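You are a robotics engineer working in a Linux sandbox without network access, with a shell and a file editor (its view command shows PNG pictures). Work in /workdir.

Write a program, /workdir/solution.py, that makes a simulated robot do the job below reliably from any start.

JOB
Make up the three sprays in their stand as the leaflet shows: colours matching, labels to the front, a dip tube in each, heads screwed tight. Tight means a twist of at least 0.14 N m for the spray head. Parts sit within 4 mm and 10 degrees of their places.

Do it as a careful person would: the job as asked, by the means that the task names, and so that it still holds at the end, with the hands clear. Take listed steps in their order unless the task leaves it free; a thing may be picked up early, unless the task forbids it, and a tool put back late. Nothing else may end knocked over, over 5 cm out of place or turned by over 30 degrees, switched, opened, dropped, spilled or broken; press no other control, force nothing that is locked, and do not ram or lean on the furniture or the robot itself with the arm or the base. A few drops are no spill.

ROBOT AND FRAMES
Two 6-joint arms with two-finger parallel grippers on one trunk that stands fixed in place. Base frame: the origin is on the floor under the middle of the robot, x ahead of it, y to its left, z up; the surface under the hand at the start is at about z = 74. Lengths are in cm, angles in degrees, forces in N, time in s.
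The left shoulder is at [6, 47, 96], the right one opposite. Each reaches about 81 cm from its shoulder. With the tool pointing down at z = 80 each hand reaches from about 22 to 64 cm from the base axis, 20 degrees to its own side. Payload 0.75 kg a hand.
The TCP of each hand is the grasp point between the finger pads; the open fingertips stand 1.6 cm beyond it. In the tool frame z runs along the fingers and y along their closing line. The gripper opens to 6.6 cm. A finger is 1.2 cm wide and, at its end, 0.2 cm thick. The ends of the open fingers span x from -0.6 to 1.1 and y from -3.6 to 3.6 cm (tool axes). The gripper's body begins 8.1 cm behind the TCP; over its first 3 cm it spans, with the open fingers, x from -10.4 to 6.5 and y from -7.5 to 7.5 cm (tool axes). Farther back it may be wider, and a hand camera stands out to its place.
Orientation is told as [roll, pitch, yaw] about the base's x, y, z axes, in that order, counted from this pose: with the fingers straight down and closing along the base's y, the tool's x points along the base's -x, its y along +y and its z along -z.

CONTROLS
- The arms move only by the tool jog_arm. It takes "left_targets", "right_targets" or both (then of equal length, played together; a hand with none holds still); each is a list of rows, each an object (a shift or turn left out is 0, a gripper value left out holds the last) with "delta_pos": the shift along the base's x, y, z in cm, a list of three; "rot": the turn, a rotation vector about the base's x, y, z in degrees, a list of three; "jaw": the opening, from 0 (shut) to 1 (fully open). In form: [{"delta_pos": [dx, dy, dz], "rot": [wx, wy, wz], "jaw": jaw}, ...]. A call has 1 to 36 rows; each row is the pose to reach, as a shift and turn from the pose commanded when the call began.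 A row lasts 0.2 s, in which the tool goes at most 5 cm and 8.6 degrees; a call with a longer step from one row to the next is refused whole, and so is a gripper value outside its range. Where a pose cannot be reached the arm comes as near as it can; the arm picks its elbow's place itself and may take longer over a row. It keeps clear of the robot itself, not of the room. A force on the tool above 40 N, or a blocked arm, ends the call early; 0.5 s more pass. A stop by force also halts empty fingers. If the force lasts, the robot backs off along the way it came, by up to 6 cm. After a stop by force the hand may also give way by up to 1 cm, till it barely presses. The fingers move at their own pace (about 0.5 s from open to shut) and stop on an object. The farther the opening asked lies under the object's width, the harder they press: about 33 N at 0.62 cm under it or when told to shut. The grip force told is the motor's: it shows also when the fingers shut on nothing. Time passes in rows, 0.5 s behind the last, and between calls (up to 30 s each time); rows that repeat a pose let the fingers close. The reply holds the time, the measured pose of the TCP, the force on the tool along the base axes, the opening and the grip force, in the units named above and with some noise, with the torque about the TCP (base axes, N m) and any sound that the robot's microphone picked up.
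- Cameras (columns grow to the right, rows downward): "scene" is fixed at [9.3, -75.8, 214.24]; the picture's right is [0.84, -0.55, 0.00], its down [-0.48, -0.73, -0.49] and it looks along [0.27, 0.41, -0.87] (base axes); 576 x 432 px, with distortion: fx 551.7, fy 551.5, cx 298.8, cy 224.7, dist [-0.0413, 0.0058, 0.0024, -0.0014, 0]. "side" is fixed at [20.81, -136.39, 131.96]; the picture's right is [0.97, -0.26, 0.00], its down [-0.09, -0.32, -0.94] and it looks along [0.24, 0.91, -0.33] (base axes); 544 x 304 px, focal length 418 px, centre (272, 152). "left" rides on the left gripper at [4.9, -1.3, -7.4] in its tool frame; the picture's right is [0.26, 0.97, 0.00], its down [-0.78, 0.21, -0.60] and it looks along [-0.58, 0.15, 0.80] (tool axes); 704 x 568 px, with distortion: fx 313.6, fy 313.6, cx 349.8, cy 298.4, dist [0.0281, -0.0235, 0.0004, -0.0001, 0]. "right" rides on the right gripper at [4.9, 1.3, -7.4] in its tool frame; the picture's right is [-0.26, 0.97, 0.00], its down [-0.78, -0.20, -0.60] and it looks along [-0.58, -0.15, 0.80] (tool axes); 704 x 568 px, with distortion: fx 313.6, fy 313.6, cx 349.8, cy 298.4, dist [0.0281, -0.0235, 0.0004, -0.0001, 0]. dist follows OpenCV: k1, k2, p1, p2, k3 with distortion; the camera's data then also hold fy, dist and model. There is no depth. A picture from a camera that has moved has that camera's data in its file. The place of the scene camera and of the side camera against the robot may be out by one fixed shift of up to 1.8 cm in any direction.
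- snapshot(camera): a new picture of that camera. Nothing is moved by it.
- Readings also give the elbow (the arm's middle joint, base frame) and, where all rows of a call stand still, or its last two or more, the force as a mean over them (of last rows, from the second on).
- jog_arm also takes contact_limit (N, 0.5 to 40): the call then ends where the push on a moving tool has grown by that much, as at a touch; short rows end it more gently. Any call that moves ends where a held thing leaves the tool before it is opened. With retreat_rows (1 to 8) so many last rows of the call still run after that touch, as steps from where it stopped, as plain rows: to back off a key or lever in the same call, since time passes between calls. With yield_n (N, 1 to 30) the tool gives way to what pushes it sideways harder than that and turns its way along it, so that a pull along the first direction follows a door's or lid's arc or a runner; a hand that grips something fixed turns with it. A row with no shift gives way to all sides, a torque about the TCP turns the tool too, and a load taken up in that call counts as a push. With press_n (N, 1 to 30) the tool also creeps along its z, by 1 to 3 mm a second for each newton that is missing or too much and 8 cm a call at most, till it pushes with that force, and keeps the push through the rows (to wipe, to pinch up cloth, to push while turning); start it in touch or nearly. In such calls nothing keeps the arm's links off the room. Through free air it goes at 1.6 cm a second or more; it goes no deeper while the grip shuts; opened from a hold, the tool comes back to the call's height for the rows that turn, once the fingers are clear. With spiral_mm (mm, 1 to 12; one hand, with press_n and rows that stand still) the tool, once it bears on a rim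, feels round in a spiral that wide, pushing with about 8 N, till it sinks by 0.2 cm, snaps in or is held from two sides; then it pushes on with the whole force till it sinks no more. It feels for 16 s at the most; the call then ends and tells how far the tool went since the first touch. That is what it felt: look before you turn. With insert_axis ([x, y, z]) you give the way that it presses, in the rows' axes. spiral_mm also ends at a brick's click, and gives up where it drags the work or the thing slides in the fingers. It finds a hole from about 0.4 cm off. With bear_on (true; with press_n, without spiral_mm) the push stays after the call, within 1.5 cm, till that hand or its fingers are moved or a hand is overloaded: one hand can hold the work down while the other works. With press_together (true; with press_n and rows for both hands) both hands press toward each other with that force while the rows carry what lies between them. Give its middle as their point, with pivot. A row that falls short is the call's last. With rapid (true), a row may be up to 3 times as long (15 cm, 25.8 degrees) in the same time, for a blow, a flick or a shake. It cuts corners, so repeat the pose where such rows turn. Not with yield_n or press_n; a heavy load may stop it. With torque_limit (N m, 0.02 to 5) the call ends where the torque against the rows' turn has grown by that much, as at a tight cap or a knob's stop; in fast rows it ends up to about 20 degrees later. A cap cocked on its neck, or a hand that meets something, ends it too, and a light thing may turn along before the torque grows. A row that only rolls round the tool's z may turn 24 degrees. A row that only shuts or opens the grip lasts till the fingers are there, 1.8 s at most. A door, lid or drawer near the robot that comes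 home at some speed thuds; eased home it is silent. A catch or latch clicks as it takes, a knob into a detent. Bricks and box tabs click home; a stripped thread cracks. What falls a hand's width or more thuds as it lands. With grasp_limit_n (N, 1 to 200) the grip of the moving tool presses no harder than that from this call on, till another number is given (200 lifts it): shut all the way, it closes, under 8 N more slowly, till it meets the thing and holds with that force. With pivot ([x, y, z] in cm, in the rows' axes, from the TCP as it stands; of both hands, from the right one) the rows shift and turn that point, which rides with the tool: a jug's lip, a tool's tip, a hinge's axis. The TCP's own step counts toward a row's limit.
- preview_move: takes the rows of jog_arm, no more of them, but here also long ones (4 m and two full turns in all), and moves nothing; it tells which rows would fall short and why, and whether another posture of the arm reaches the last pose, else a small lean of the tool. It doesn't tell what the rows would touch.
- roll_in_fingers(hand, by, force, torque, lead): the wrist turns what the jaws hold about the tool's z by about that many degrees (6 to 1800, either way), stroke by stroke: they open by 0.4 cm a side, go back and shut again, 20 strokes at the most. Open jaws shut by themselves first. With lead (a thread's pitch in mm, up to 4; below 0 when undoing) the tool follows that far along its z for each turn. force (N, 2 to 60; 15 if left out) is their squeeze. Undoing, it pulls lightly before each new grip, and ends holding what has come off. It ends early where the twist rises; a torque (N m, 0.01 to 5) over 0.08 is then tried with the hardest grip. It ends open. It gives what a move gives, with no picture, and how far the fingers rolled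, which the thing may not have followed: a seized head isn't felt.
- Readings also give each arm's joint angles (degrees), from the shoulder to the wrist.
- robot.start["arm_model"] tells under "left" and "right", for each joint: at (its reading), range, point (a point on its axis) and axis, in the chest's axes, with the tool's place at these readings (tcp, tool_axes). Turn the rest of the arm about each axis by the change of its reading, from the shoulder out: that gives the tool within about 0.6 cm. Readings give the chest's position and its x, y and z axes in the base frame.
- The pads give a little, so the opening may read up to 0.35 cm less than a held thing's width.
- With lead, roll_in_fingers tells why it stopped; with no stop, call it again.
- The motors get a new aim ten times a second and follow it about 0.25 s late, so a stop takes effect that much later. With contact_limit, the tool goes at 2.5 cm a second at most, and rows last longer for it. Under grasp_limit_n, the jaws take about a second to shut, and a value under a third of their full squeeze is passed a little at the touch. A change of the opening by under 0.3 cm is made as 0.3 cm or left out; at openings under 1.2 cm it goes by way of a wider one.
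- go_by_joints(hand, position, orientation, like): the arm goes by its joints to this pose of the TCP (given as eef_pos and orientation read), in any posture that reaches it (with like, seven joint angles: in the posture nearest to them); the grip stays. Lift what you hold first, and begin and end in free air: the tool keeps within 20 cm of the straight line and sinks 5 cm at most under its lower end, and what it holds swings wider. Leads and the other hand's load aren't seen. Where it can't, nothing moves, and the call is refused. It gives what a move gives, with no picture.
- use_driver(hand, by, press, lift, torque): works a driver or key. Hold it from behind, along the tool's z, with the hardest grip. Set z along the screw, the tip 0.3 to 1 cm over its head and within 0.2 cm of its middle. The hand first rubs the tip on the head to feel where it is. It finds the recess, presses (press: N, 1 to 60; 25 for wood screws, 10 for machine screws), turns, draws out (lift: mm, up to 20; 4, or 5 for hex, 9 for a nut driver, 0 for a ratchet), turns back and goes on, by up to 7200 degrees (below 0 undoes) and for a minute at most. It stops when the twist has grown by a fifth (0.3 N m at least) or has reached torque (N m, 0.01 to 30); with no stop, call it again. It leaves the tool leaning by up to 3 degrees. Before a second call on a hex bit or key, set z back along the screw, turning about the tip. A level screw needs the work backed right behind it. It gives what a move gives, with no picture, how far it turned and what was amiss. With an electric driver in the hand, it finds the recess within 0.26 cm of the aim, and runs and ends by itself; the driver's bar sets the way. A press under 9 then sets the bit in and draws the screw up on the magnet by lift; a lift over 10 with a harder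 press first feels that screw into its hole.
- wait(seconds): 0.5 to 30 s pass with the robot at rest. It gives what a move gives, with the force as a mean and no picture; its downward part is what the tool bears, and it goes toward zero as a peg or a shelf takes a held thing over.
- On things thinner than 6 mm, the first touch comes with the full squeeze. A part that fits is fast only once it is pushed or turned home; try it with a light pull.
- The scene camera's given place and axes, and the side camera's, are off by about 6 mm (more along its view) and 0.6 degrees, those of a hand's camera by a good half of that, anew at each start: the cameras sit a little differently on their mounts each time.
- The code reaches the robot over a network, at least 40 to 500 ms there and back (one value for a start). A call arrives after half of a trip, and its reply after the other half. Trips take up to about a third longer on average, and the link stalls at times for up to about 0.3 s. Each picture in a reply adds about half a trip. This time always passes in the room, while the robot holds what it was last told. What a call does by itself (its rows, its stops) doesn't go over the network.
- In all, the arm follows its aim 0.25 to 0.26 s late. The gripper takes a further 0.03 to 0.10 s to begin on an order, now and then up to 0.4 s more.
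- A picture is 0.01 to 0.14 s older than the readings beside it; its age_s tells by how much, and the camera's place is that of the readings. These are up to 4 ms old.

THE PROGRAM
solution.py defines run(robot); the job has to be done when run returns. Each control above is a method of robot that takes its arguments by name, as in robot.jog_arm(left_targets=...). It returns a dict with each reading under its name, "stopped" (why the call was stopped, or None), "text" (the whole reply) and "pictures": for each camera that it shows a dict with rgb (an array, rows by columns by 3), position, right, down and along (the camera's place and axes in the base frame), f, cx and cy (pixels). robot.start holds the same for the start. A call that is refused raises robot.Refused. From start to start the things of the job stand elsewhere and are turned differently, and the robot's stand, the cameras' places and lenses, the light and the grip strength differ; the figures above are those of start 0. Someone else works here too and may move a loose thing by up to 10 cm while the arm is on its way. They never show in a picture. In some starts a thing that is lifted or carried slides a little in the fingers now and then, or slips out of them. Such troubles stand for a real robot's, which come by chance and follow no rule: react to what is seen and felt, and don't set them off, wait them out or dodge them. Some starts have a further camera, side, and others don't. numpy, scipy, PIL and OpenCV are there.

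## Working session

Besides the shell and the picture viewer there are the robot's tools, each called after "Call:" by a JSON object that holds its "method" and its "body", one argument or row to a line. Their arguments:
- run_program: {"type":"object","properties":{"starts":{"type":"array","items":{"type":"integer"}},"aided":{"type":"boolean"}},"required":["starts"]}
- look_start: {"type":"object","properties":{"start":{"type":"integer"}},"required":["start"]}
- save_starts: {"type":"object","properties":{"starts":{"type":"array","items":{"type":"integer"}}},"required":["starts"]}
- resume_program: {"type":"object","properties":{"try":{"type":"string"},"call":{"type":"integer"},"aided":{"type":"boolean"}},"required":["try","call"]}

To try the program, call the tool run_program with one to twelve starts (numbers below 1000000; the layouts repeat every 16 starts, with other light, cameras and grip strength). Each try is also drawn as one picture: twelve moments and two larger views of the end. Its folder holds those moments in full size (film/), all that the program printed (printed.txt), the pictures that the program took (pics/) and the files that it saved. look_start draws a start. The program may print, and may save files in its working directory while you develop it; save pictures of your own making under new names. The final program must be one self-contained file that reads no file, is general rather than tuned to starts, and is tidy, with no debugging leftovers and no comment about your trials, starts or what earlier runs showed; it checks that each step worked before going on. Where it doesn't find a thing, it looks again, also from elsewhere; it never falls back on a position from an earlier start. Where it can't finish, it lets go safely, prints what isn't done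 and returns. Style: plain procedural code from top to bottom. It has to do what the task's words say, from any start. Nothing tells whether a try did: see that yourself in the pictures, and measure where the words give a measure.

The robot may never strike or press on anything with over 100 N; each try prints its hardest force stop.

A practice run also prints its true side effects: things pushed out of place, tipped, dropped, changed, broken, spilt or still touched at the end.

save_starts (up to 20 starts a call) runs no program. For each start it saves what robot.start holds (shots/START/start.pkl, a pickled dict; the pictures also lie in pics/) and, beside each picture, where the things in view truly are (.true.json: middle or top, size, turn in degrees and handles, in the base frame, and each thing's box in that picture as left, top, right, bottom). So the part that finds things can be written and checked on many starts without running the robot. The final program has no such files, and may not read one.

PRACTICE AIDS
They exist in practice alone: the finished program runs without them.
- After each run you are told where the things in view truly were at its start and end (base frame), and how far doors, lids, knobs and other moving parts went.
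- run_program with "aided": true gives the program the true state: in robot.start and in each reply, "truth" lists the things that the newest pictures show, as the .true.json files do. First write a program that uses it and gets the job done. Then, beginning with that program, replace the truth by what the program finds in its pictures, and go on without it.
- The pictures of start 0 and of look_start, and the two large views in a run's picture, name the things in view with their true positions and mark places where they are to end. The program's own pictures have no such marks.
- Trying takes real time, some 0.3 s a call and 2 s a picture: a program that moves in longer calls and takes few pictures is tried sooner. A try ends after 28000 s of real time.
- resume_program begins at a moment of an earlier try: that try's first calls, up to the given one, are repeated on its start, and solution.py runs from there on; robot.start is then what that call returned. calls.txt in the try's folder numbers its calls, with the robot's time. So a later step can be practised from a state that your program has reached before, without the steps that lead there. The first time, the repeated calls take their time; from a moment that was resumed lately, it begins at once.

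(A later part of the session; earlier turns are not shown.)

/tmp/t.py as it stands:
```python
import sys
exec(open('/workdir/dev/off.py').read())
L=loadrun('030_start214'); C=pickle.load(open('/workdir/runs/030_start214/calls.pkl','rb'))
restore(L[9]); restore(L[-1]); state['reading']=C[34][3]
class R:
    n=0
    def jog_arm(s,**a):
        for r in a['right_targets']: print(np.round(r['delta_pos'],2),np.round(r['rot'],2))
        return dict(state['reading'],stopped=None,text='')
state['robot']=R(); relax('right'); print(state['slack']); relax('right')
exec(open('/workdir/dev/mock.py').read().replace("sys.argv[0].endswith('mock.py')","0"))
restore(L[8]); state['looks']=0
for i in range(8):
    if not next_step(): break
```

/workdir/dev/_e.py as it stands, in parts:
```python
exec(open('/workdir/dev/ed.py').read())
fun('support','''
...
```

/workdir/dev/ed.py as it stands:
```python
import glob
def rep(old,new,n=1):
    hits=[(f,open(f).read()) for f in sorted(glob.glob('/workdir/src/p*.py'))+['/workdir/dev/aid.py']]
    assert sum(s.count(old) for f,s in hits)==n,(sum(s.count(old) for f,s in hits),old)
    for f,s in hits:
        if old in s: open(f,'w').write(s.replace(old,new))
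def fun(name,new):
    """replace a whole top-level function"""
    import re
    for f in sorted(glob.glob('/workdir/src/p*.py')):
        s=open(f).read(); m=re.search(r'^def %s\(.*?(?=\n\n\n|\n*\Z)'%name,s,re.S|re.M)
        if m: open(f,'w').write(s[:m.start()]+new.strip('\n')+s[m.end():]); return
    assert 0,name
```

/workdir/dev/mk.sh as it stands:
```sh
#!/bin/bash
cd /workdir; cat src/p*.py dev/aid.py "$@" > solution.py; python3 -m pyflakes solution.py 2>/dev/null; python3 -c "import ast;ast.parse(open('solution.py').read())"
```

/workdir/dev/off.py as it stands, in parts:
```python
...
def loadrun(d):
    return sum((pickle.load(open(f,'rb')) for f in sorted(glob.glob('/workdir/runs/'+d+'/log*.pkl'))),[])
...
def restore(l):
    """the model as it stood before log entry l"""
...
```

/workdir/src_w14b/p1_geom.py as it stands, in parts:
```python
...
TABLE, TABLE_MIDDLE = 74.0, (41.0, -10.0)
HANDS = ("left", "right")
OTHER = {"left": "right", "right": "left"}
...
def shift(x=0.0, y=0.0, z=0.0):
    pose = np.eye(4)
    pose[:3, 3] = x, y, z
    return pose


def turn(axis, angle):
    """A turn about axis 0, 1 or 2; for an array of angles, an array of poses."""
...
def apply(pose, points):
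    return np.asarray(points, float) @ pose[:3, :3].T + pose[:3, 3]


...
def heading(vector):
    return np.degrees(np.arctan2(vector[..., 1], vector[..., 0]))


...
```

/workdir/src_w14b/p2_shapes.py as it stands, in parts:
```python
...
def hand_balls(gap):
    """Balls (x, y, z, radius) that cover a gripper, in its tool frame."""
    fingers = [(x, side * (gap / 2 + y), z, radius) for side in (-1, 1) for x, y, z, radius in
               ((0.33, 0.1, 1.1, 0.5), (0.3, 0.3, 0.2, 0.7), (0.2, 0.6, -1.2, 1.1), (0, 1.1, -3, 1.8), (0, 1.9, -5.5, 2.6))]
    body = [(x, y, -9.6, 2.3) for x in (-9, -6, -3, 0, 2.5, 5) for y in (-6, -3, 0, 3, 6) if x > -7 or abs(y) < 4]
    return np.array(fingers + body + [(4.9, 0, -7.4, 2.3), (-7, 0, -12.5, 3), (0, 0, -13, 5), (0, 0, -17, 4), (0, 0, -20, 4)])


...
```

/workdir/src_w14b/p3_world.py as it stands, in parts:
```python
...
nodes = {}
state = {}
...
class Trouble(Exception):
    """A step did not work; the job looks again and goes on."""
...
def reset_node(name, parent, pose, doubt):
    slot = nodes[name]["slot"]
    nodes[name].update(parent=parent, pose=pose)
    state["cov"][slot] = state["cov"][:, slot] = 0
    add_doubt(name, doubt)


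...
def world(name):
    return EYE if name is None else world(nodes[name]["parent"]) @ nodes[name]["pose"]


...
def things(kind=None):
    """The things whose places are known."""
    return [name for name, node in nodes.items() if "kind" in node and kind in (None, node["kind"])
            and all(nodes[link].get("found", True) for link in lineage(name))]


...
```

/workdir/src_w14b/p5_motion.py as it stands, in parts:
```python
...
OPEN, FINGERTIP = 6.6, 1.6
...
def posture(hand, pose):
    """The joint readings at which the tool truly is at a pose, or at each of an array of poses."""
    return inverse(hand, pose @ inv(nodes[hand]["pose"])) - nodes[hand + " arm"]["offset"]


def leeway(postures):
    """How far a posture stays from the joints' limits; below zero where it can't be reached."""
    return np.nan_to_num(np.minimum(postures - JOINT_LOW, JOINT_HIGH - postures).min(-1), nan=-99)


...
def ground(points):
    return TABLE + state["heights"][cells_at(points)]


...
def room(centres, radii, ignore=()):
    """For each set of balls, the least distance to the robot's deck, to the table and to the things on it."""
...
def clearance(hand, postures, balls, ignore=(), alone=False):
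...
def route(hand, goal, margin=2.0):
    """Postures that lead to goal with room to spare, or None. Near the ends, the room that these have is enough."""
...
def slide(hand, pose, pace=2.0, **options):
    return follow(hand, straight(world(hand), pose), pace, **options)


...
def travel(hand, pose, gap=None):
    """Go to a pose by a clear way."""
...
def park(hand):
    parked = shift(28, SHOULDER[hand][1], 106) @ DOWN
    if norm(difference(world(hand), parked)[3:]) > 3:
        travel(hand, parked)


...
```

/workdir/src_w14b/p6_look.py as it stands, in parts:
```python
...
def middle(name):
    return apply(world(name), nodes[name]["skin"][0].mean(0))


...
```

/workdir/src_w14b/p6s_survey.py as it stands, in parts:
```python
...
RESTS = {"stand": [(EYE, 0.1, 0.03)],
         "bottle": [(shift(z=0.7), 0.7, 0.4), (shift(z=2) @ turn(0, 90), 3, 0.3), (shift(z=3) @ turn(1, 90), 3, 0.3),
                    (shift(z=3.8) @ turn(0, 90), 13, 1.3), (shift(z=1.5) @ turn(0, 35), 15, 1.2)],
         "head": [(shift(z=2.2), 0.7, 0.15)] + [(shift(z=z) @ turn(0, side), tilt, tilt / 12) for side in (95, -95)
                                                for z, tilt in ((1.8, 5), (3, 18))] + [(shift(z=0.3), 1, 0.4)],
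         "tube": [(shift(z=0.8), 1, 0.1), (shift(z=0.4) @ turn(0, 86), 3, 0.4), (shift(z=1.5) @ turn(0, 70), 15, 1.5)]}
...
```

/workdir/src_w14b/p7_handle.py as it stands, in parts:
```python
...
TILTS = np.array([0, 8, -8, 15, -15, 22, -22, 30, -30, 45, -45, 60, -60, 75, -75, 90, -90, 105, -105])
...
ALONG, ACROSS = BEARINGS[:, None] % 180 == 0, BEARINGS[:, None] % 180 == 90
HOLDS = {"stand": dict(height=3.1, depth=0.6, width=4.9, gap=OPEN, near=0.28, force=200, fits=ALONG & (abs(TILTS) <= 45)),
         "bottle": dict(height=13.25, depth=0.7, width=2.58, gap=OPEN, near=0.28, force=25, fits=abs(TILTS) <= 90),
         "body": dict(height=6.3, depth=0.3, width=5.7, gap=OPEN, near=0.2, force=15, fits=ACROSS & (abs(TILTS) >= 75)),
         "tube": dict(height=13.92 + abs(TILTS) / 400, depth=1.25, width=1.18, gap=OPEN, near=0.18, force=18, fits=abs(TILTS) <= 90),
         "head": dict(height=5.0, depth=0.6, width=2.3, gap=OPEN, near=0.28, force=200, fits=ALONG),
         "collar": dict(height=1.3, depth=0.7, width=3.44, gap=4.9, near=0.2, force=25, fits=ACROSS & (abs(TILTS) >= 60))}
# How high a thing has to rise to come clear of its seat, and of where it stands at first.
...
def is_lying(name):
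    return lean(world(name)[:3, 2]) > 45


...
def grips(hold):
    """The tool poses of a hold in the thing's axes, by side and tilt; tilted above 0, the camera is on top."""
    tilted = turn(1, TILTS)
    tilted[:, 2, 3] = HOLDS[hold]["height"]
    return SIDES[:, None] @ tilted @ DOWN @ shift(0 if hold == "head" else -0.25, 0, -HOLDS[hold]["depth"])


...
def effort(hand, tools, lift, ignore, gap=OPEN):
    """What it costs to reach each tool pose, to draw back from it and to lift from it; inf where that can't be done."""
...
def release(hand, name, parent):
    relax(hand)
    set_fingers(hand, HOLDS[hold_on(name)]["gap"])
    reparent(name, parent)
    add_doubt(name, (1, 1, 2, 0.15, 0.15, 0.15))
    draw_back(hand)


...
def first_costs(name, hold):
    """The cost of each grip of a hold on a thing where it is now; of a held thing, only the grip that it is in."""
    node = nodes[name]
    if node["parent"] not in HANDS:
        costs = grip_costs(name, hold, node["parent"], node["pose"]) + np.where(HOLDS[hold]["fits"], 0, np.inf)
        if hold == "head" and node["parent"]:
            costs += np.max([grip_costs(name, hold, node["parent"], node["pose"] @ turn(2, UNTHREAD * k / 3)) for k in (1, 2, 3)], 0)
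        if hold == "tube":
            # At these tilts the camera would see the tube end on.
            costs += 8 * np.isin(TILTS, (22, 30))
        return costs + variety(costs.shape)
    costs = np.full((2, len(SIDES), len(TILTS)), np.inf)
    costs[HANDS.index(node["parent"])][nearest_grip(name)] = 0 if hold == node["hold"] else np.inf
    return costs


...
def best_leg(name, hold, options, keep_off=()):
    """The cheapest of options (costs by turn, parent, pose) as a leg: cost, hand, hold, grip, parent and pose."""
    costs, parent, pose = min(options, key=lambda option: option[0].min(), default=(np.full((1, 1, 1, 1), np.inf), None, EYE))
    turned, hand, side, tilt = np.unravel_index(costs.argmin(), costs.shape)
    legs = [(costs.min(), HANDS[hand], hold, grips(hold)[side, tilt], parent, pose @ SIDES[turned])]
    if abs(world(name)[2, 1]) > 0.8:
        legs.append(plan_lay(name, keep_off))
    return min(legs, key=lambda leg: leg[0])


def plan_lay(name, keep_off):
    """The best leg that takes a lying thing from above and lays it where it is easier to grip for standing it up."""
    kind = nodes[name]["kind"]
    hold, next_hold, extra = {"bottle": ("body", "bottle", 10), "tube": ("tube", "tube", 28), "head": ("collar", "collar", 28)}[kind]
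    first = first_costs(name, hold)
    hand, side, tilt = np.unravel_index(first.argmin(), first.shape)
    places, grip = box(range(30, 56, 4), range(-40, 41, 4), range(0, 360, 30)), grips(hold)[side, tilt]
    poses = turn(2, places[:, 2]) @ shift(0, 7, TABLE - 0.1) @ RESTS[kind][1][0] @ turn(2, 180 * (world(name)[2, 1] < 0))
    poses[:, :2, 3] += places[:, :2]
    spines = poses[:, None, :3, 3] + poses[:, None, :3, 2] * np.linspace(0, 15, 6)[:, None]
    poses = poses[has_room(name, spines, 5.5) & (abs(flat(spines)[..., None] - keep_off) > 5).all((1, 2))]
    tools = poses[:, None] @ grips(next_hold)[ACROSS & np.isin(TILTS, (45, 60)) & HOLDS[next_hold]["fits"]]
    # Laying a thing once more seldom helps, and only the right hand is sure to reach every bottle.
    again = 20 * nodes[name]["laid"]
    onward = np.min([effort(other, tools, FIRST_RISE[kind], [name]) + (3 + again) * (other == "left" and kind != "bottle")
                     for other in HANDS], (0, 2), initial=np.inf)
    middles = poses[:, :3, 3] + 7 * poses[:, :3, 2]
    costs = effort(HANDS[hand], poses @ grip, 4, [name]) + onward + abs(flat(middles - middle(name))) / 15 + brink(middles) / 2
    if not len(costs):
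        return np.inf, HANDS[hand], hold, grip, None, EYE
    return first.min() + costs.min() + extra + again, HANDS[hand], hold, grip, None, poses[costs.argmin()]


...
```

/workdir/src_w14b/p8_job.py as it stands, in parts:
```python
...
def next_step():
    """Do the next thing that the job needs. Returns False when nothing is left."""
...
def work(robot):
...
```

```bash
cd /workdir && cat dev/ml.py; cat dev/stage.py; cat dev/stage2.py
```

```text
"""python3 dev/ml.py kind seed count : a thing lying at a random place, mock"""
import sys; A=sys.argv[:]; sys.argv[0]='x'
exec(open('/workdir/dev/mock.py').read())
kind=A[1]; rng=np.random.default_rng(int(A[2])); LG=[]
def note(*a):
    if a[0]=='carry': LG.append('%s %s>%s %s'%(a[2][0],a[3],a[5] or np.round(a[6]),a[7]))
runs=['022_start%d'%k for k in (99,101,106,108,96,104)]
S=[]
for r in runs:
    L=loadrun(r)
    for l in L:
        N=l['model']['nodes']
        if kind=='bottle' and sum(d.get('kind')=='bottle' and d['parent']=='stand' for d in N.values())==3: break
        if kind!='bottle' and l['tag'].startswith('aim<grasp') and sum(d.get('kind')=='tube' and str(d['parent']).endswith('bottle') for d in N.values())==3: break
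    S.append(l)
bad=0
for k in range(int(A[3])):
    restore(S[k%len(S)]); state['looks']=0
    n=things(kind)[rng.integers(3)]
    if kind=='head': n=open_moves()[0][0]
    while True:
        pose=shift(rng.uniform(24,56),rng.uniform(-50,35) if kind!='head' else rng.uniform(-55,10),TABLE)@turn(2,rng.uniform(0,360))@shift(0,7 if kind!='head' else 3)@RESTS[kind][1][0]@turn(2,180*rng.integers(2)*(kind!='tube'))
        B=nodes[n]['balls']; P_=apply(pose,B[:,:3])
        if room(P_,B[:,3],[n,TABLE])>0 and P_[:,0].min()>19 and ground(P_).max()<75: break
    pose=shift(z=ground(P_).max()-TABLE)@pose
    reset_node(n,None,pose,np.zeros(6)); LG.clear(); c=middle(n); t0=time.time(); res='ok'
    try:
        for i in range(30):
            next_step()
            if (head_is_set(n) if kind=='head' else all(nodes[t]['parent'] for t in things(kind))): break
        else: res='LOOP'
    except Trouble as e: res='TROUBLE %s'%e
    bad+=res!='ok'
    print(k,np.round(c[:2]),'dir %.0f room %.1f'%(heading(pose[:3,2]),room(P_,B[:,3],[n,TABLE])),res,'%.0fs'%(time.time()-t0),' | '.join(LG),flush=True)
print('bad',bad)


# ---- practice only: lay a tube or head on the table so that the recovery gets exercised
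STAGED=[]; GIVEN=set(); SINCE=[0]
_place=place
def stage(hand,name):
    rng=np.random.default_rng(int(state['reading']['time_s']*100)); B=nodes[name]['balls']; tube=nodes[name]['kind']=='tube'
    goal=middle('stand'); here=middle(name)
    for k in range(4000):
        spot=here+rng.uniform(0,1.1)*(goal-here)+rng.normal(size=3)*7
        if not 28<spot[0]<54: continue
        R=turn(2,rng.uniform(0,360))@(turn(1,rng.choice([-1,1])*rng.uniform(55,75)) if tube else turn(0,rng.choice([-1,1])*rng.uniform(33,45)))@DOWN@nodes[name]['pose']
        Q=apply(R,B[:,:3]); pose=shift(spot[0]-Q[:,0].mean(),spot[1]-Q[:,1].mean(),TABLE-(Q[:,2]-B[:,3]).min())@R
        pose=shift(z=ground(apply(pose,B[:,:3])).max()-TABLE+.5)@pose; Q=apply(pose,B[:,:3]); tool=pose@inv(nodes[name]['pose'])
        if ground(Q).max()>TABLE or room(Q,B[:,3],[name,TABLE])<2 or not effort(hand,tool[None],4,[name])[0]<4: continue
        if not route(hand,posture(hand,shift(z=4)@tool)): continue
        park(OTHER[hand]); travel(hand,shift(z=4)@tool); slide(hand,tool,1,touch=True); release(hand,name,None)
        nodes[name]['found']=False; SINCE[0]=0
        raise Trouble('STAGED %s at %s'%(name,spot[:2]))
def place(hand,name,parent,pose):
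    kind=nodes[name]['kind']
    if kind in('tube','head') and name not in STAGED and sum(nodes[n].get('kind')==kind for n in STAGED)<(1 if kind=='tube' else 2) and not any(kind in n for n in GIVEN):
        STAGED.append(name); stage(hand,name)
    return _place(hand,name,parent,pose)
_survey=survey
def survey():
    SINCE[0]+=1
    if STAGED and SINCE[0]>5:
        for n in STAGED:
            if n not in GIVEN and not nodes[n]['parent']: note('TROUBLE','GIVEN UP',n); GIVEN.add(n); del nodes[n]['kind']; SINCE[0]=0
    _survey()
    for n in STAGED:
        if n in things() and not nodes[n]['parent']: note('placed',n,'surveyed',middle(n),'lean %.0f'%lean(world(n)[:3,2]))
_moves=open_moves
def open_moves(): return [m for m in _moves() if m[0] not in GIVEN]


# ---- practice only: lay a tube or head on the table so that the recovery gets exercised
STAGED=[]; GIVEN=set(); SINCE=[0]
_place=place
def stage(hand,name):
    rng=np.random.default_rng(int(state['reading']['time_s']*100)); B=nodes[name]['balls']; tube=nodes[name]['kind']=='tube'
    goal=middle('stand'); here=middle(name)
    for k in range(4000):
        spot=here+rng.uniform(0,1.1)*(goal-here)+rng.normal(size=3)*7
        if not 28<spot[0]<54: continue
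        R=turn(2,rng.uniform(0,360))@(turn(1,rng.choice([-1,1])*rng.uniform(55,75)) if tube else turn(0,rng.choice([-1,1])*rng.uniform(33,45)))@DOWN@nodes[name]['pose']
        Q=apply(R,B[:,:3]); pose=shift(spot[0]-Q[:,0].mean(),spot[1]-Q[:,1].mean(),TABLE-(Q[:,2]-B[:,3]).min())@R
        pose=shift(z=ground(apply(pose,B[:,:3])).max()-TABLE+.5)@pose; Q=apply(pose,B[:,:3]); tool=pose@inv(nodes[name]['pose'])
        if ground(Q).max()>TABLE or room(Q,B[:,3],[name,TABLE])<2 or not effort(hand,tool[None],4,[name])[0]<4: continue
        if not route(hand,posture(hand,shift(z=4)@tool)): continue
        park(OTHER[hand]); travel(hand,shift(z=4)@tool); slide(hand,tool,1,touch=True); release(hand,name,None)
        nodes[name]['found']=False; SINCE[0]=0
        raise Trouble('STAGED %s at %s'%(name,spot[:2]))
COUNT={'tube':0,'head':0}; MODE={}
_pick=pick
def pick(hand,name,hold,grip):
    if name not in MODE and hold in COUNT:
        COUNT[hold]+=1; MODE[name]=COUNT[hold]
        if hold=='tube' and MODE[name]<3:
            for k in(0,1 if grip[2,0]>0 else 2):
                G=grips('tube')[:,k]; g=G[np.trace((inv(grip)@G)[:,:3,:3],axis1=1,axis2=2).argmax()]
                if np.isfinite(effort(hand,(world(name)@g)[None],7,[name])[0]): grip=g; note('STAGED grip',TILTS[k]); break
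    _pick(hand,name,hold,grip)
def place(hand,name,parent,pose):
    kind=nodes[name]['kind']; mode=MODE.get(name,0)
    if mode: MODE[name]=0
    if kind=='tube' and mode==2: raise Trouble('STAGED pause')
    if kind=='head' and mode==1 and parent:
        for a in(40,-40,70,-70,25,-25):
            if effort(hand,(world(parent)@pose@turn(2,a)@inv(nodes[name]['pose']))[None],3,[name,parent])[0]<4:
                note('STAGED wrong yaw',a); lower(hand,name,parent,pose@turn(2,a)); release(hand,name,parent); look(hand); note('placed',name); return
    if (kind,mode) in(('tube',3),('head',2)): STAGED.append(name); stage(hand,name)
    return _place(hand,name,parent,pose)
_wo=way_out
def way_out(*a):
    m=_wo(*a)
    if a[-1]>14.8 and lean(m[:3,2])>1 and 'slant' not in NOTES[-1]: note('slant %.0f'%lean(m[:3,2]))
    return m
_il=is_lifted
def is_lifted(b,o):
    r=_il(b,o); note('placed',b,'is_lifted',r); return r
_survey=survey
def survey():
    SINCE[0]+=1
    if STAGED and SINCE[0]>5:
        for n in STAGED:
            if n not in GIVEN and not nodes[n]['parent']: note('TROUBLE','GIVEN UP',n); GIVEN.add(n); del nodes[n]['kind']; SINCE[0]=0
    _survey()
    for n in STAGED:
        if n in things() and not nodes[n]['parent']: note('placed',n,'surveyed',middle(n),'lean %.0f'%lean(world(n)[:3,2]))
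_moves=open_moves
def open_moves(): return [m for m in _moves() if m[0] not in GIVEN]
```

```bash
cd /workdir && cat > /tmp/e.py <<'E'
exec(open('/workdir/dev/ed.py').read())
rep('''         "tube": dict(height=13.92''','''         "faces": dict(height=6.3, depth=0.3, width=3.7, gap=OPEN, near=0.28, force=15, fits=ALONG & (abs(TILTS) >= 75)),
         "tube": dict(height=13.92''')
rep('''    if abs(world(name)[2, 1]) > 0.8:
        legs.append''','''    if abs(world(name)[2, 1]) > 0.8 or nodes[name]["kind"] == "bottle" and is_lying(name):
        legs.append''')
rep('''    first = first_costs(name, hold)
    hand, side, tilt = np.unravel_index(first.argmin(), first.shape)
''','''    up = world(name)[2, :3]
    rest = RESTS[kind][1][0] @ turn(2, 180 * (up[1] < 0))
    if kind == "bottle" and abs(up[0]) > abs(up[1]):
        # A bottle on its narrow side is taken by its faces and laid on that side again.
        hold, rest = "faces", shift(z=3) @ turn(0, 90) @ turn(2, 90 * np.sign(up[0]))
    first = first_costs(name, hold)
    hand, side, tilt = np.unravel_index(first.argmin(), first.shape)
''')
rep(''' @ RESTS[kind][1][0] @ turn(2, 180 * (world(name)[2, 1] < 0))''',''' @ rest''')
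E
python3 /tmp/e.py && cat > dev/ml2.py <<'E'
"""python3 dev/ml2.py seed count : a bottle fallen at a random place (flat, narrow side, upright), mock"""
import sys; A=sys.argv[:]; sys.argv[0]='x'
exec(open('/workdir/dev/mock.py').read())
kind='bottle'; rng=np.random.default_rng(int(A[1])); LG=[]
def note(*a):
    if a[0]=='carry': LG.append('%s %s>%s %s'%(a[2][0],a[3],a[5] or np.round(a[6]),a[7]))
S=[]
for r in ['022_start%d'%k for k in (99,101,108,96,104,107)]+['033_start6090']:
    for l in loadrun(r):
        if sum(d.get('kind')=='bottle' and d['parent']=='stand' for d in l['model']['nodes'].values())==3: break
    S.append(l)
bad=0
for k in range(-1,int(A[2])):
    restore(S[k%len(S)]); state['looks']=0
    n=things(kind)[rng.integers(3)]; way=rng.integers(4)
    while True:
        pose=shift(rng.uniform(24,56),rng.uniform(-35,42),TABLE+way%2)@turn(2,rng.uniform(0,360))@shift(0,7)@RESTS[kind][1][0]@turn(2,90*way)
        if k<0: n='blue bottle'; way=1; pose=shift(38.7,17.5,TABLE+1)@turn(2,116)@shift(0,7)@RESTS[kind][1][0]@turn(2,90)
        B=nodes[n]['balls']; P_=apply(pose,B[:,:3])
        if k<0 or room(P_,B[:,3],[n,TABLE])>0 and P_[:,0].min()>19 and ground(P_).max()<75: break
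    pose=shift(z=np.median(ground(P_))-TABLE)@pose
    reset_node(n,None,pose,np.zeros(6)); nodes[n]['laid']=0; LG.clear(); c=middle(n); t0=time.time(); res='ok'
    try:
        for i in range(30):
            next_step()
            if all(nodes[t]['parent'] for t in things(kind)): break
        else: res='LOOP'
    except Trouble as e: res='TROUBLE %s'%e
    bad+=res!='ok'
    print(k,'edge' if way%2 else 'flat',np.round(c[:2]),'dir %.0f room %.1f'%(heading(pose[:3,2]),room(P_,B[:,3],[n,TABLE])),res,'%.0fs'%(time.time()-t0),' | '.join(LG)[:200],flush=True)
print('bad',bad)
E
(timeout 550 python3 dev/ml2.py 1 35 > /tmp/a1.txt 2>&1 & timeout 550 python3 dev/ml2.py 2 35 > /tmp/a2.txt 2>&1; wait); cat /tmp/a1.txt; grep -v " ok " /tmp/a2.txt
```

```text
-1 edge [38. 17.] dir 26 room 5.3 TROUBLE no hand can bring the blue bottle to its place 0s l bottle>stand cost inf tilt 0
0 edge [37. 28.] dir 57 room 8.1 ok 6s l bottle>[44. 10.] cost 10.3 tilt -45 | l bottle>stand cost 0.0 tilt 0
1 flat [25. 22.] dir 104 room 2.1 ok 6s l bottle>[ 48. -10.] cost 82.7 tilt -75 | r bottle>stand cost 0.3 tilt -8
2 edge [ 49. -13.] dir 73 room 13.1 ok 7s l bottle>[ 44. -10.] cost 11.8 tilt 45 | r bottle>stand cost 0.0 tilt 0
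3 flat [56. 39.] dir 171 room 10.9 ok 7s l bottle>[48. -6.] cost 15.0 tilt 45 | r bottle>stand cost 1.0 tilt 8
4 flat [ 33. -22.] dir -101 room 4.0 ok 6s r bottle>[44.  6.] cost 15.1 tilt 60 | l bottle>stand cost 0.3 tilt -8
5 flat [29. 13.] dir -170 room 1.8 ok 7s l body>[54. 13.] cost 24.5 tilt 90 | l bottle>[44. -6.] cost 10.2 tilt 45 | r bottle>stand cost 0.3 tilt 8
6 flat [ 54. -33.] dir 100 room 1.2 TROUBLE no hand can bring the green bottle to its place 0s l bottle>stand cost inf tilt 0
7 edge [27. 15.] dir -143 room 0.8 TROUBLE no hand can bring the pink bottle to its place 0s l bottle>stand cost inf tilt 0
8 flat [32. 29.] dir 93 room 10.2 ok 5s l bottle>[48.  6.] cost 11.9 tilt -45 | l bottle>stand cost 1.1 tilt -8
9 flat [ 49. -23.] dir -155 room 2.8 ok 15s r body>[ 56. -28.] cost 19.8 tilt 75 | r bottle>[ 52. -26.] cost 13.3 tilt 60 | r bottle>stand cost 0.0 tilt 0
10 flat [ 31. -28.] dir -142 room 3.1 ok 6s r bottle>[ 52. -30.] cost 26.7 tilt 90 | r bottle>stand cost 0.0 tilt 0
11 edge [51.  1.] dir 9 room 4.7 TROUBLE no hand can bring the pink bottle to its place 0s l bottle>stand cost inf tilt 0
12 flat [49. 40.] dir -36 room 8.2 ok 12s l body>[54. 30.] cost 18.1 tilt -75 | l bottle>[52. 26.] cost 10.2 tilt 45 | l bottle>stand cost 0.2 tilt 0
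13 edge [53. -3.] dir 122 room 5.2 ok 6s l bottle>[44.  6.] cost 9.3 tilt 30 | l bottle>stand cost 0.4 tilt 8
14 flat [51. 16.] dir -2 room 2.3 TROUBLE no hand can bring the pink bottle to its place 0s l bottle>stand cost inf tilt 0
15 edge [30. 30.] dir -67 room 7.6 ok 6s l bottle>[ 48. -10.] cost 12.4 tilt -45 | r bottle>stand cost 0.4 tilt 8
16 edge [ 46. -22.] dir 53 room 3.1 ok 8s r bottle>[ 44. -22.] cost 18.6 tilt -75 | r bottle>stand cost 0.0 tilt 0
17 flat [46. -1.] dir -138 room 0.2 ok 6s r bottle>[ 52. -30.] cost 89.7 tilt 90 | r bottle>stand cost 0.0 tilt 0
18 flat [29. 42.] dir -2 room 4.3 ok 5s l bottle>[44.  6.] cost 15.5 tilt -60 | l bottle>stand cost 0.3 tilt -8
19 edge [37. 15.] dir 74 room 1.3 ok 7s l bottle>[48. -2.] cost 32.4 tilt 90 | r bottle>stand cost 2.0 tilt 15
20 flat [ 30. -13.] dir 23 room 0.4 TROUBLE no hand can bring the blue bottle to its place 0s l bottle>stand cost inf tilt 0
21 edge [43. 40.] dir -171 room 3.0 ok 7s l bottle>[ 48. -10.] cost 13.2 tilt 45 | r bottle>stand cost 0.3 tilt 8
22 edge [49. 12.] dir -120 room 1.5 ok 5s r bottle>[ 48. -10.] cost 12.9 tilt 45 | r bottle>stand cost 0.4 tilt 8
23 flat [ 50. -12.] dir -173 room 9.3 ok 8s r bottle>[ 48. -14.] cost 17.8 tilt 75 | r bottle>stand cost 0.0 tilt 0
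24 flat [28. 39.] dir 55 room 3.7 ok 7s l bottle>[48. -6.] cost 12.7 tilt -45 | r bottle>stand cost 1.0 tilt 8
25 edge [ 52. -26.] dir 174 room 0.5 TROUBLE no hand can bring the pink bottle to its place 0s l bottle>stand cost inf tilt 0
26 flat [37. 39.] dir 135 room 2.0 ok 8s l bottle>[44.  6.] cost 15.4 tilt 60 | l bottle>stand cost 0.3 tilt -8
27 flat [25.  4.] dir -100 room 1.9 TROUBLE no hand can bring the pink bottle to its place 0s l bottle>stand cost inf tilt 0
28 edge [47. -1.] dir -15 room 3.0 ok 6s r bottle>[ 44. -10.] cost 22.8 tilt 75 | r bottle>stand cost 0.0 tilt 0
29 edge [ 25. -11.] dir -90 room 3.6 TROUBLE no hand can bring the green bottle to its place 0s l bottle>stand cost inf tilt 0
30 edge [52. 12.] dir -160 room 2.0 ok 8s l bottle>[40. -6.] cost 13.7 tilt 60 | r bottle>stand cost 0.0 tilt 0
31 flat [35. 24.] dir -80 room 6.4 ok 12s l body>[58. 26.] cost 20.7 tilt 75 | l bottle>[48. -6.] cost 12.4 tilt 45 | r bottle>stand cost 1.0 tilt 8
32 edge [31.  8.] dir 50 room 0.1 ok 5s l bottle>[44.  6.] cost 9.9 tilt 45 | l bottle>stand cost 0.3 tilt 8
33 edge [ 44. -13.] dir -168 room 2.1 ok 6s r bottle>[44.  6.] cost 95.1 tilt 90 | l bottle>stand cost 0.3 tilt 8
34 edge [27. 38.] dir 104 room 4.4 ok 5s l bottle>[52. -2.] cost 19.9 tilt -60 | r bottle>stand cost 3.3 tilt 22
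bad 9
-1 edge [38. 17.] dir 26 room 5.3 TROUBLE no hand can bring the blue bottle to its place 0s l bottle>stand cost inf tilt 0
17 edge [ 26. -20.] dir 113 room 3.2 TROUBLE no hand can bring the green bottle to its place 0s l bottle>stand cost inf tilt 0
29 edge [34. 16.] dir -107 room 3.3 TROUBLE no hand can bring the green bottle to its place 0s l bottle>stand cost inf tilt 0
33 flat [50. 22.] dir -123 room 2.3 TROUBLE no hand can bring the pink bottle to its place 0s l bottle>stand cost inf tilt 0
34 edge [49. 12.] dir 12 room 8.3 TROUBLE no hand can bring the pink bottle to its place 0s l bottle>stand cost inf tilt 0
bad 5
```

```bash
cd /workdir && sed -e 's/^    try:$/    if 1:/' dev/ml2.py | python3 -c "
import sys
s=sys.stdin.read()
i=s.index('    if 1:')
open('/tmp/t.py','w').write(s[:i]+'''    if k in map(int,A[3:]):
        hold='faces' if way%2 else 'body'; print(k,hold,np.round(c[:2]),'dir %.0f'%heading(pose[:3,2]),'stand',np.round(world('stand')[:2,3]),round(heading(world('stand')[:3,0])),'first',first_costs(n,hold).min(),first_costs(n,'bottle').min(),plan_lay(n,())[0])
        T=pose@grips(hold)[HOLDS[hold]['fits']]; T=T[T[:,2,2]<-.5]
        for h in HANDS:
            q=posture(h,T); lw=leeway(q); print('   ',h,lw,np.array([clearance(h,x,hand_balls(OPEN),[n],alone=True)[0] if w>-90 else np.nan for x,w in zip(q,lw)]))
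''')"; python3 /tmp/t.py 1 35 -1 6 7 11 14 20 25 27 29; python3 /tmp/t.py 2 35 17 29 33 34
```

```text
-1 faces [38. 17.] dir 26 stand [ 43. -10.] -47 first 6.25 inf inf
    left [30.66 30.12 25.4  30.09 30.17 25.27] [ 1.58  0.9   0.95 -1.09  0.8   0.91]
    right [-99. -99. -99. -99. -99. -99.] [nan nan nan nan nan nan]
6 body [ 54. -33.] dir 100 stand [ 43. -10.] -47 first inf inf inf
    left [-99. -99. -99. -99. -99. -99.] [nan nan nan nan nan nan]
    right [22.12 24.51 24.38 22.6  24.68 24.24] [-2.11 -1.82 -2.21 -1.55 -1.95 -1.99]
7 faces [27. 15.] dir -143 stand [ 34. -10.] -92 first 10.520200019190732 inf inf
    left [26.47 21.62 23.85 26.4  21.19 23.11] [-1.47  0.29  1.75 -2.63  0.1   1.71]
    right [-99. -99. -99. -99. -99. -99.] [nan nan nan nan nan nan]
11 faces [51.  1.] dir 9 stand [40. -8.] -48 first inf inf inf
    left [-99. -99. -99. -99. -99. -99.] [nan nan nan nan nan nan]
    right [-99. -99. -99. -99. -99. -99.] [nan nan nan nan nan nan]
14 body [51. 16.] dir -2 stand [ 34. -10.] -92 first inf inf inf
    left [ 0.04 14.01 21.39 -4.17 12.38 20.45] [-2.47 -1.92 -2.16 -2.45 -1.51 -1.72]
    right [-99. -99. -99. -99. -99. -99.] [nan nan nan nan nan nan]
20 body [ 30. -13.] dir 23 stand [ 43. -10.] -47 first 8.119974278043433 inf inf
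    left [-99. -99. -99. -99. -99. -99.] [nan nan nan nan nan nan]
    right [29.08 25.4   7.98 16.9  24.44  7.11] [-3.02 -0.98 -0.25  0.71 -0.06 -3.19]
25 faces [ 52. -26.] dir 174 stand [40. -8.] -48 first 12.737547054286866 inf inf
    left [-99. -99. -99. -99. -99. -99.] [nan nan nan nan nan nan]
    right [17.74 23.75 13.9  17.38 21.25 14.92] [-2.13 -0.65  0.81 -2.61 -1.14  0.34]
27 body [25.  4.] dir -100 stand [ 43. -10.] -47 first inf inf inf
    left [19.72 27.85 16.27 19.13 25.91 15.27] [-2.85 -2.1  -1.83 -2.47 -2.01 -1.75]
    right [ 1.21 -3.25 -4.43 21.21 15.88 -0.22] [-2.85 -2.1  -1.83 -2.47 -2.01 -1.75]
29 faces [ 25. -11.] dir -90 stand [ 35. -11.] -87 first inf inf inf
    left [-99.   -99.    12.82 -99.   -99.    11.56] [  nan   nan -2.25   nan   nan -2.25]
    right [ 6.28 14.04  7.26  6.5  24.93 31.55] [-2.27 -2.26 -2.25 -2.26 -2.26 -2.25]
17 faces [ 26. -20.] dir 113 stand [ 38. -12.] -62 first 11.755517161528068 inf inf
    left [-99. -99. -99. -99. -99. -99.] [nan nan nan nan nan nan]
    right [27.92 15.19  8.56 27.39 14.55  8.03] [-2.12 -0.32  0.26 -1.47 -0.13  0.45]
29 faces [34. 16.] dir -107 stand [ 35. -11.] -87 first 6.632375874915501 inf inf
    left [32.6  24.98 16.79 32.47 25.01 16.93] [ 0.91  0.9   0.95 -1.76  0.35  0.91]
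    right [-99. -99. -99. -99. -99. -99.] [nan nan nan nan nan nan]
33 body [50. 22.] dir -123 stand [ 31. -12.] 78 first inf inf inf
    left [22.16 22.81 20.98 21.88 22.82 21.27] [-1.28 -0.86 -1.2  -1.92 -1.46 -1.7 ]
    right [-99. -99. -99. -99. -99. -99.] [nan nan nan nan nan nan]
34 faces [49. 12.] dir 12 stand [ 43. -10.] -47 first 8.434489452749823 inf inf
    left [ 5.11 15.18 20.67  3.5  14.32 20.23] [1.43 1.1  1.4  1.38 1.1  0.85]
    right [-99. -99. -99. -99. -99. -99.] [nan nan nan nan nan nan]
```

```bash
cd /workdir && cat > /tmp/e.py <<'E'
exec(open('/workdir/dev/ed.py').read())
rep('''    rest = RESTS[kind][1][0] @ turn(2, 180 * (up[1] < 0))
''','''    sides, rest = ACROSS, RESTS[kind][1][0] @ turn(2, 180 * (up[1] < 0))
''')
rep('''hold, rest = "faces", shift''','''hold, sides, rest = "faces", ALONG, shift''')
rep('''grips(next_hold)[ACROSS & np.isin''','''grips(next_hold)[sides & np.isin''')
rep('''(abs(TILTS) >= 75)''','''(abs(TILTS) >= 60)''',2)
rep('''            costs += 8 * np.isin(TILTS, (22, 30))
''','''            costs += 8 * np.isin(TILTS, (22, 30))
        if hold in ("body", "faces"):
            costs += 8 * (abs(TILTS) < 75)
''')
E
python3 /tmp/e.py; (timeout 570 python3 dev/ml2.py 1 35 > /tmp/a1.txt 2>&1 & timeout 570 python3 dev/ml2.py 2 35 > /tmp/a2.txt 2>&1; wait); grep -E "TROUBLE|LOOP|faces|bad" /tmp/a1.txt /tmp/a2.txt
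```

```text
/tmp/a1.txt:-1 edge [38. 17.] dir 26 room 5.3 ok 6s l faces>[49. 12.] cost 16.7 tilt 75 | l bottle>[44. 10.] cost 9.8 tilt 45 | l bottle>stand cost 0.3 tilt 8
/tmp/a1.txt:6 flat [ 54. -33.] dir 100 room 1.2 TROUBLE no hand can bring the green bottle to its place 0s l bottle>stand cost inf tilt 0
/tmp/a1.txt:7 edge [27. 15.] dir -143 room 0.8 ok 9s l faces>[46. 11.] cost 23.4 tilt 90 | r bottle>[ 44. -10.] cost 8.1 tilt 30 | r bottle>stand cost 0.0 tilt 0
/tmp/a1.txt:11 edge [51.  1.] dir 9 room 4.7 TROUBLE no hand can bring the pink bottle to its place 0s l bottle>stand cost inf tilt 0
/tmp/a1.txt:14 flat [51. 16.] dir -2 room 2.3 TROUBLE no hand can bring the pink bottle to its place 0s l bottle>stand cost inf tilt 0
/tmp/a1.txt:16 edge [ 46. -22.] dir 53 room 3.1 ok 14s r faces>[ 46. -14.] cost 16.6 tilt -75 | r bottle>[ 44. -14.] cost 9.3 tilt 45 | r bottle>stand cost 0.0 tilt 0
/tmp/a1.txt:20 flat [ 30. -13.] dir 23 room 0.4 TROUBLE no hand can bring the blue bottle to its place 0s l bottle>stand cost inf tilt 0
/tmp/a1.txt:25 edge [ 52. -26.] dir 174 room 0.5 ok 6s r faces>[ 34. -17.] cost 80.9 tilt 105 | r bottle>[ 36. -22.] cost 19.2 tilt 60 | r bottle>stand cost 0.0 tilt 0
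/tmp/a1.txt:27 flat [25.  4.] dir -100 room 1.9 TROUBLE no hand can bring the pink bottle to its place 0s l bottle>stand cost inf tilt 0
/tmp/a1.txt:29 edge [ 25. -11.] dir -90 room 3.6 TROUBLE no hand can bring the green bottle to its place 0s l bottle>stand cost inf tilt 0
/tmp/a1.txt:33 edge [ 44. -13.] dir -168 room 2.1 ok 12s r faces>[ 50. -18.] cost 18.3 tilt 75 | l bottle>[ 44. -10.] cost 10.9 tilt 45 | r bottle>stand cost 0.0 tilt 0
/tmp/a1.txt:bad 6
/tmp/a2.txt:-1 edge [38. 17.] dir 26 room 5.3 ok 6s l faces>[49. 12.] cost 16.7 tilt 75 | l bottle>[44. 10.] cost 9.8 tilt 45 | l bottle>stand cost 0.3 tilt 8
/tmp/a2.txt:16 edge [ 44. -12.] dir -123 room 7.1 ok 15s r faces>[42. -6.] cost 16.4 tilt 75 | r bottle>[40. -6.] cost 8.4 tilt 30 | r bottle>stand cost 0.0 tilt 0
/tmp/a2.txt:17 edge [ 26. -20.] dir 113 room 3.2 ok 7s r faces>[ 30. -35.] cost 24.6 tilt 90 | r bottle>[ 52. -30.] cost 13.6 tilt 60 | r bottle>stand cost 0.0 tilt 0
/tmp/a2.txt:22 edge [51.  7.] dir -165 room 5.3 ok 10s l faces>[26. 34.] cost 20.7 tilt 75 | l bottle>stand cost 10.2 tilt 30
/tmp/a2.txt:29 edge [34. 16.] dir -107 room 3.3 ok 9s l faces>[26. 34.] cost 19.4 tilt 75 | l bottle>[48. -2.] cost 11.3 tilt 30 | r bottle>stand cost 2.2 tilt 15
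/tmp/a2.txt:33 flat [50. 22.] dir -123 room 2.3 TROUBLE no hand can bring the pink bottle to its place 0s l bottle>stand cost inf tilt 0
/tmp/a2.txt:34 edge [49. 12.] dir 12 room 8.3 ok 5s l faces>[57. 12.] cost 18.5 tilt 75 | l bottle>[48.  2.] cost 13.1 tilt 30 | r bottle>stand cost 5.1 tilt 22
/tmp/a2.txt:bad 1
```

```bash
cd /workdir && cat > /tmp/e.py <<'E'
exec(open('/workdir/dev/ed.py').read())
rep('''fits=ACROSS & (abs(TILTS) >= 60)),
         "faces"''','''fits=ACROSS & (abs(TILTS) >= 75)),
         "faces"''')
rep('''fits=ALONG & (abs(TILTS) >= 60))''','''fits=ALONG & (abs(TILTS) >= 75))''')
rep('''        if hold in ("body", "faces"):
            costs += 8 * (abs(TILTS) < 75)
''','')
E
python3 /tmp/e.py; diff -r src src_w14b; cat > dev/stage3.py <<'E'


# ---- practice only: lay the bottles on the table so that the recovery gets exercised; ends when they are in the stand
STAGED=[]; GIVEN=set(); SINCE=[0]
_place=place
def stage(hand,name):
    rng=np.random.default_rng(int(state['reading']['time_s']*100)); B=nodes[name]['balls']
    goal=middle('stand'); here=middle(name); edge=rng.uniform()<.7
    for k in range(6000):
        spot=here+rng.uniform(0,1.1)*(goal-here)+rng.normal(size=3)*7
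        if not 28<spot[0]<54: continue
        R=turn(2,rng.uniform(0,360))@turn(0,rng.uniform(75,89) if edge else rng.uniform(35,70))@turn(2,rng.choice([-90,90]) if edge else rng.uniform(0,360))
        Q=apply(R,B[:,:3]); pose=shift(spot[0]-Q[:,0].mean(),spot[1]-Q[:,1].mean(),TABLE-(Q[:,2]-B[:,3]).min()+.3)@R
        Q=apply(pose,B[:,:3]); tool=pose@inv(nodes[name]['pose'])
        if ground(Q).max()>TABLE or room(Q,B[:,3],[name,TABLE])<2 or not effort(hand,tool[None],4,[name])[0]<4: continue
        if not route(hand,posture(hand,shift(z=4)@tool)): continue
        park(OTHER[hand]); travel(hand,shift(z=4)@tool); slide(hand,tool,1,touch=True); release(hand,name,None)
        nodes[name]['found']=False; SINCE[0]=0
        raise Trouble('STAGED %s at %s edge %s'%(name,spot[:2],edge))
def place(hand,name,parent,pose):
    if nodes[name]['hold']=='bottle' and name not in STAGED and not GIVEN:
        STAGED.append(name); stage(hand,name)
    return _place(hand,name,parent,pose)
_survey=survey
def survey():
    SINCE[0]+=1
    if STAGED and SINCE[0]>5: raise SystemError('given up')
    _survey()
    for n in STAGED:
        if n in things() and not nodes[n]['parent']: note('placed',n,'surveyed',middle(n),'up',world(n)[2,:3])
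_moves=open_moves
def open_moves():
    m=[m for m in _moves() if 'bottle' in m[0]]
    if not m: raise SystemError('bottles done')
    return m
_lay=plan_lay
def plan_lay(name,keep_off):
    leg=_lay(name,keep_off)
    return (leg[0]-12*(leg[2]=='faces' and not nodes[name]['laid']),*leg[1:])
def go(robot):
    try: work(robot)
    except SystemError as e: print(e)
E
dev/mk.sh dev/stage3.py
```

```text
diff -r src/p7_handle.py src_w14b/p7_handle.py
15d14
<          "faces": dict(height=6.3, depth=0.3, width=3.7, gap=OPEN, near=0.28, force=15, fits=ALONG & (abs(TILTS) >= 75)),
316c315
<     if abs(world(name)[2, 1]) > 0.8 or nodes[name]["kind"] == "bottle" and is_lying(name):
---
>     if abs(world(name)[2, 1]) > 0.8:
325,329d323
<     up = world(name)[2, :3]
<     sides, rest = ACROSS, RESTS[kind][1][0] @ turn(2, 180 * (up[1] < 0))
<     if kind == "bottle" and abs(up[0]) > abs(up[1]):
<         # A bottle on its narrow side is taken by its faces and laid on that side again.
<         hold, sides, rest = "faces", ALONG, shift(z=3) @ turn(0, 90) @ turn(2, 90 * np.sign(up[0]))
333c327
<     poses = turn(2, places[:, 2]) @ shift(0, 7, TABLE - 0.1) @ rest
---
>     poses = turn(2, places[:, 2]) @ shift(0, 7, TABLE - 0.1) @ RESTS[kind][1][0] @ turn(2, 180 * (world(name)[2, 1] < 0))
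337c331
<     tools = poses[:, None] @ grips(next_hold)[sides & np.isin(TILTS, (45, 60)) & HOLDS[next_hold]["fits"]]
---
>     tools = poses[:, None] @ grips(next_hold)[ACROSS & np.isin(TILTS, (45, 60)) & HOLDS[next_hold]["fits"]]
```

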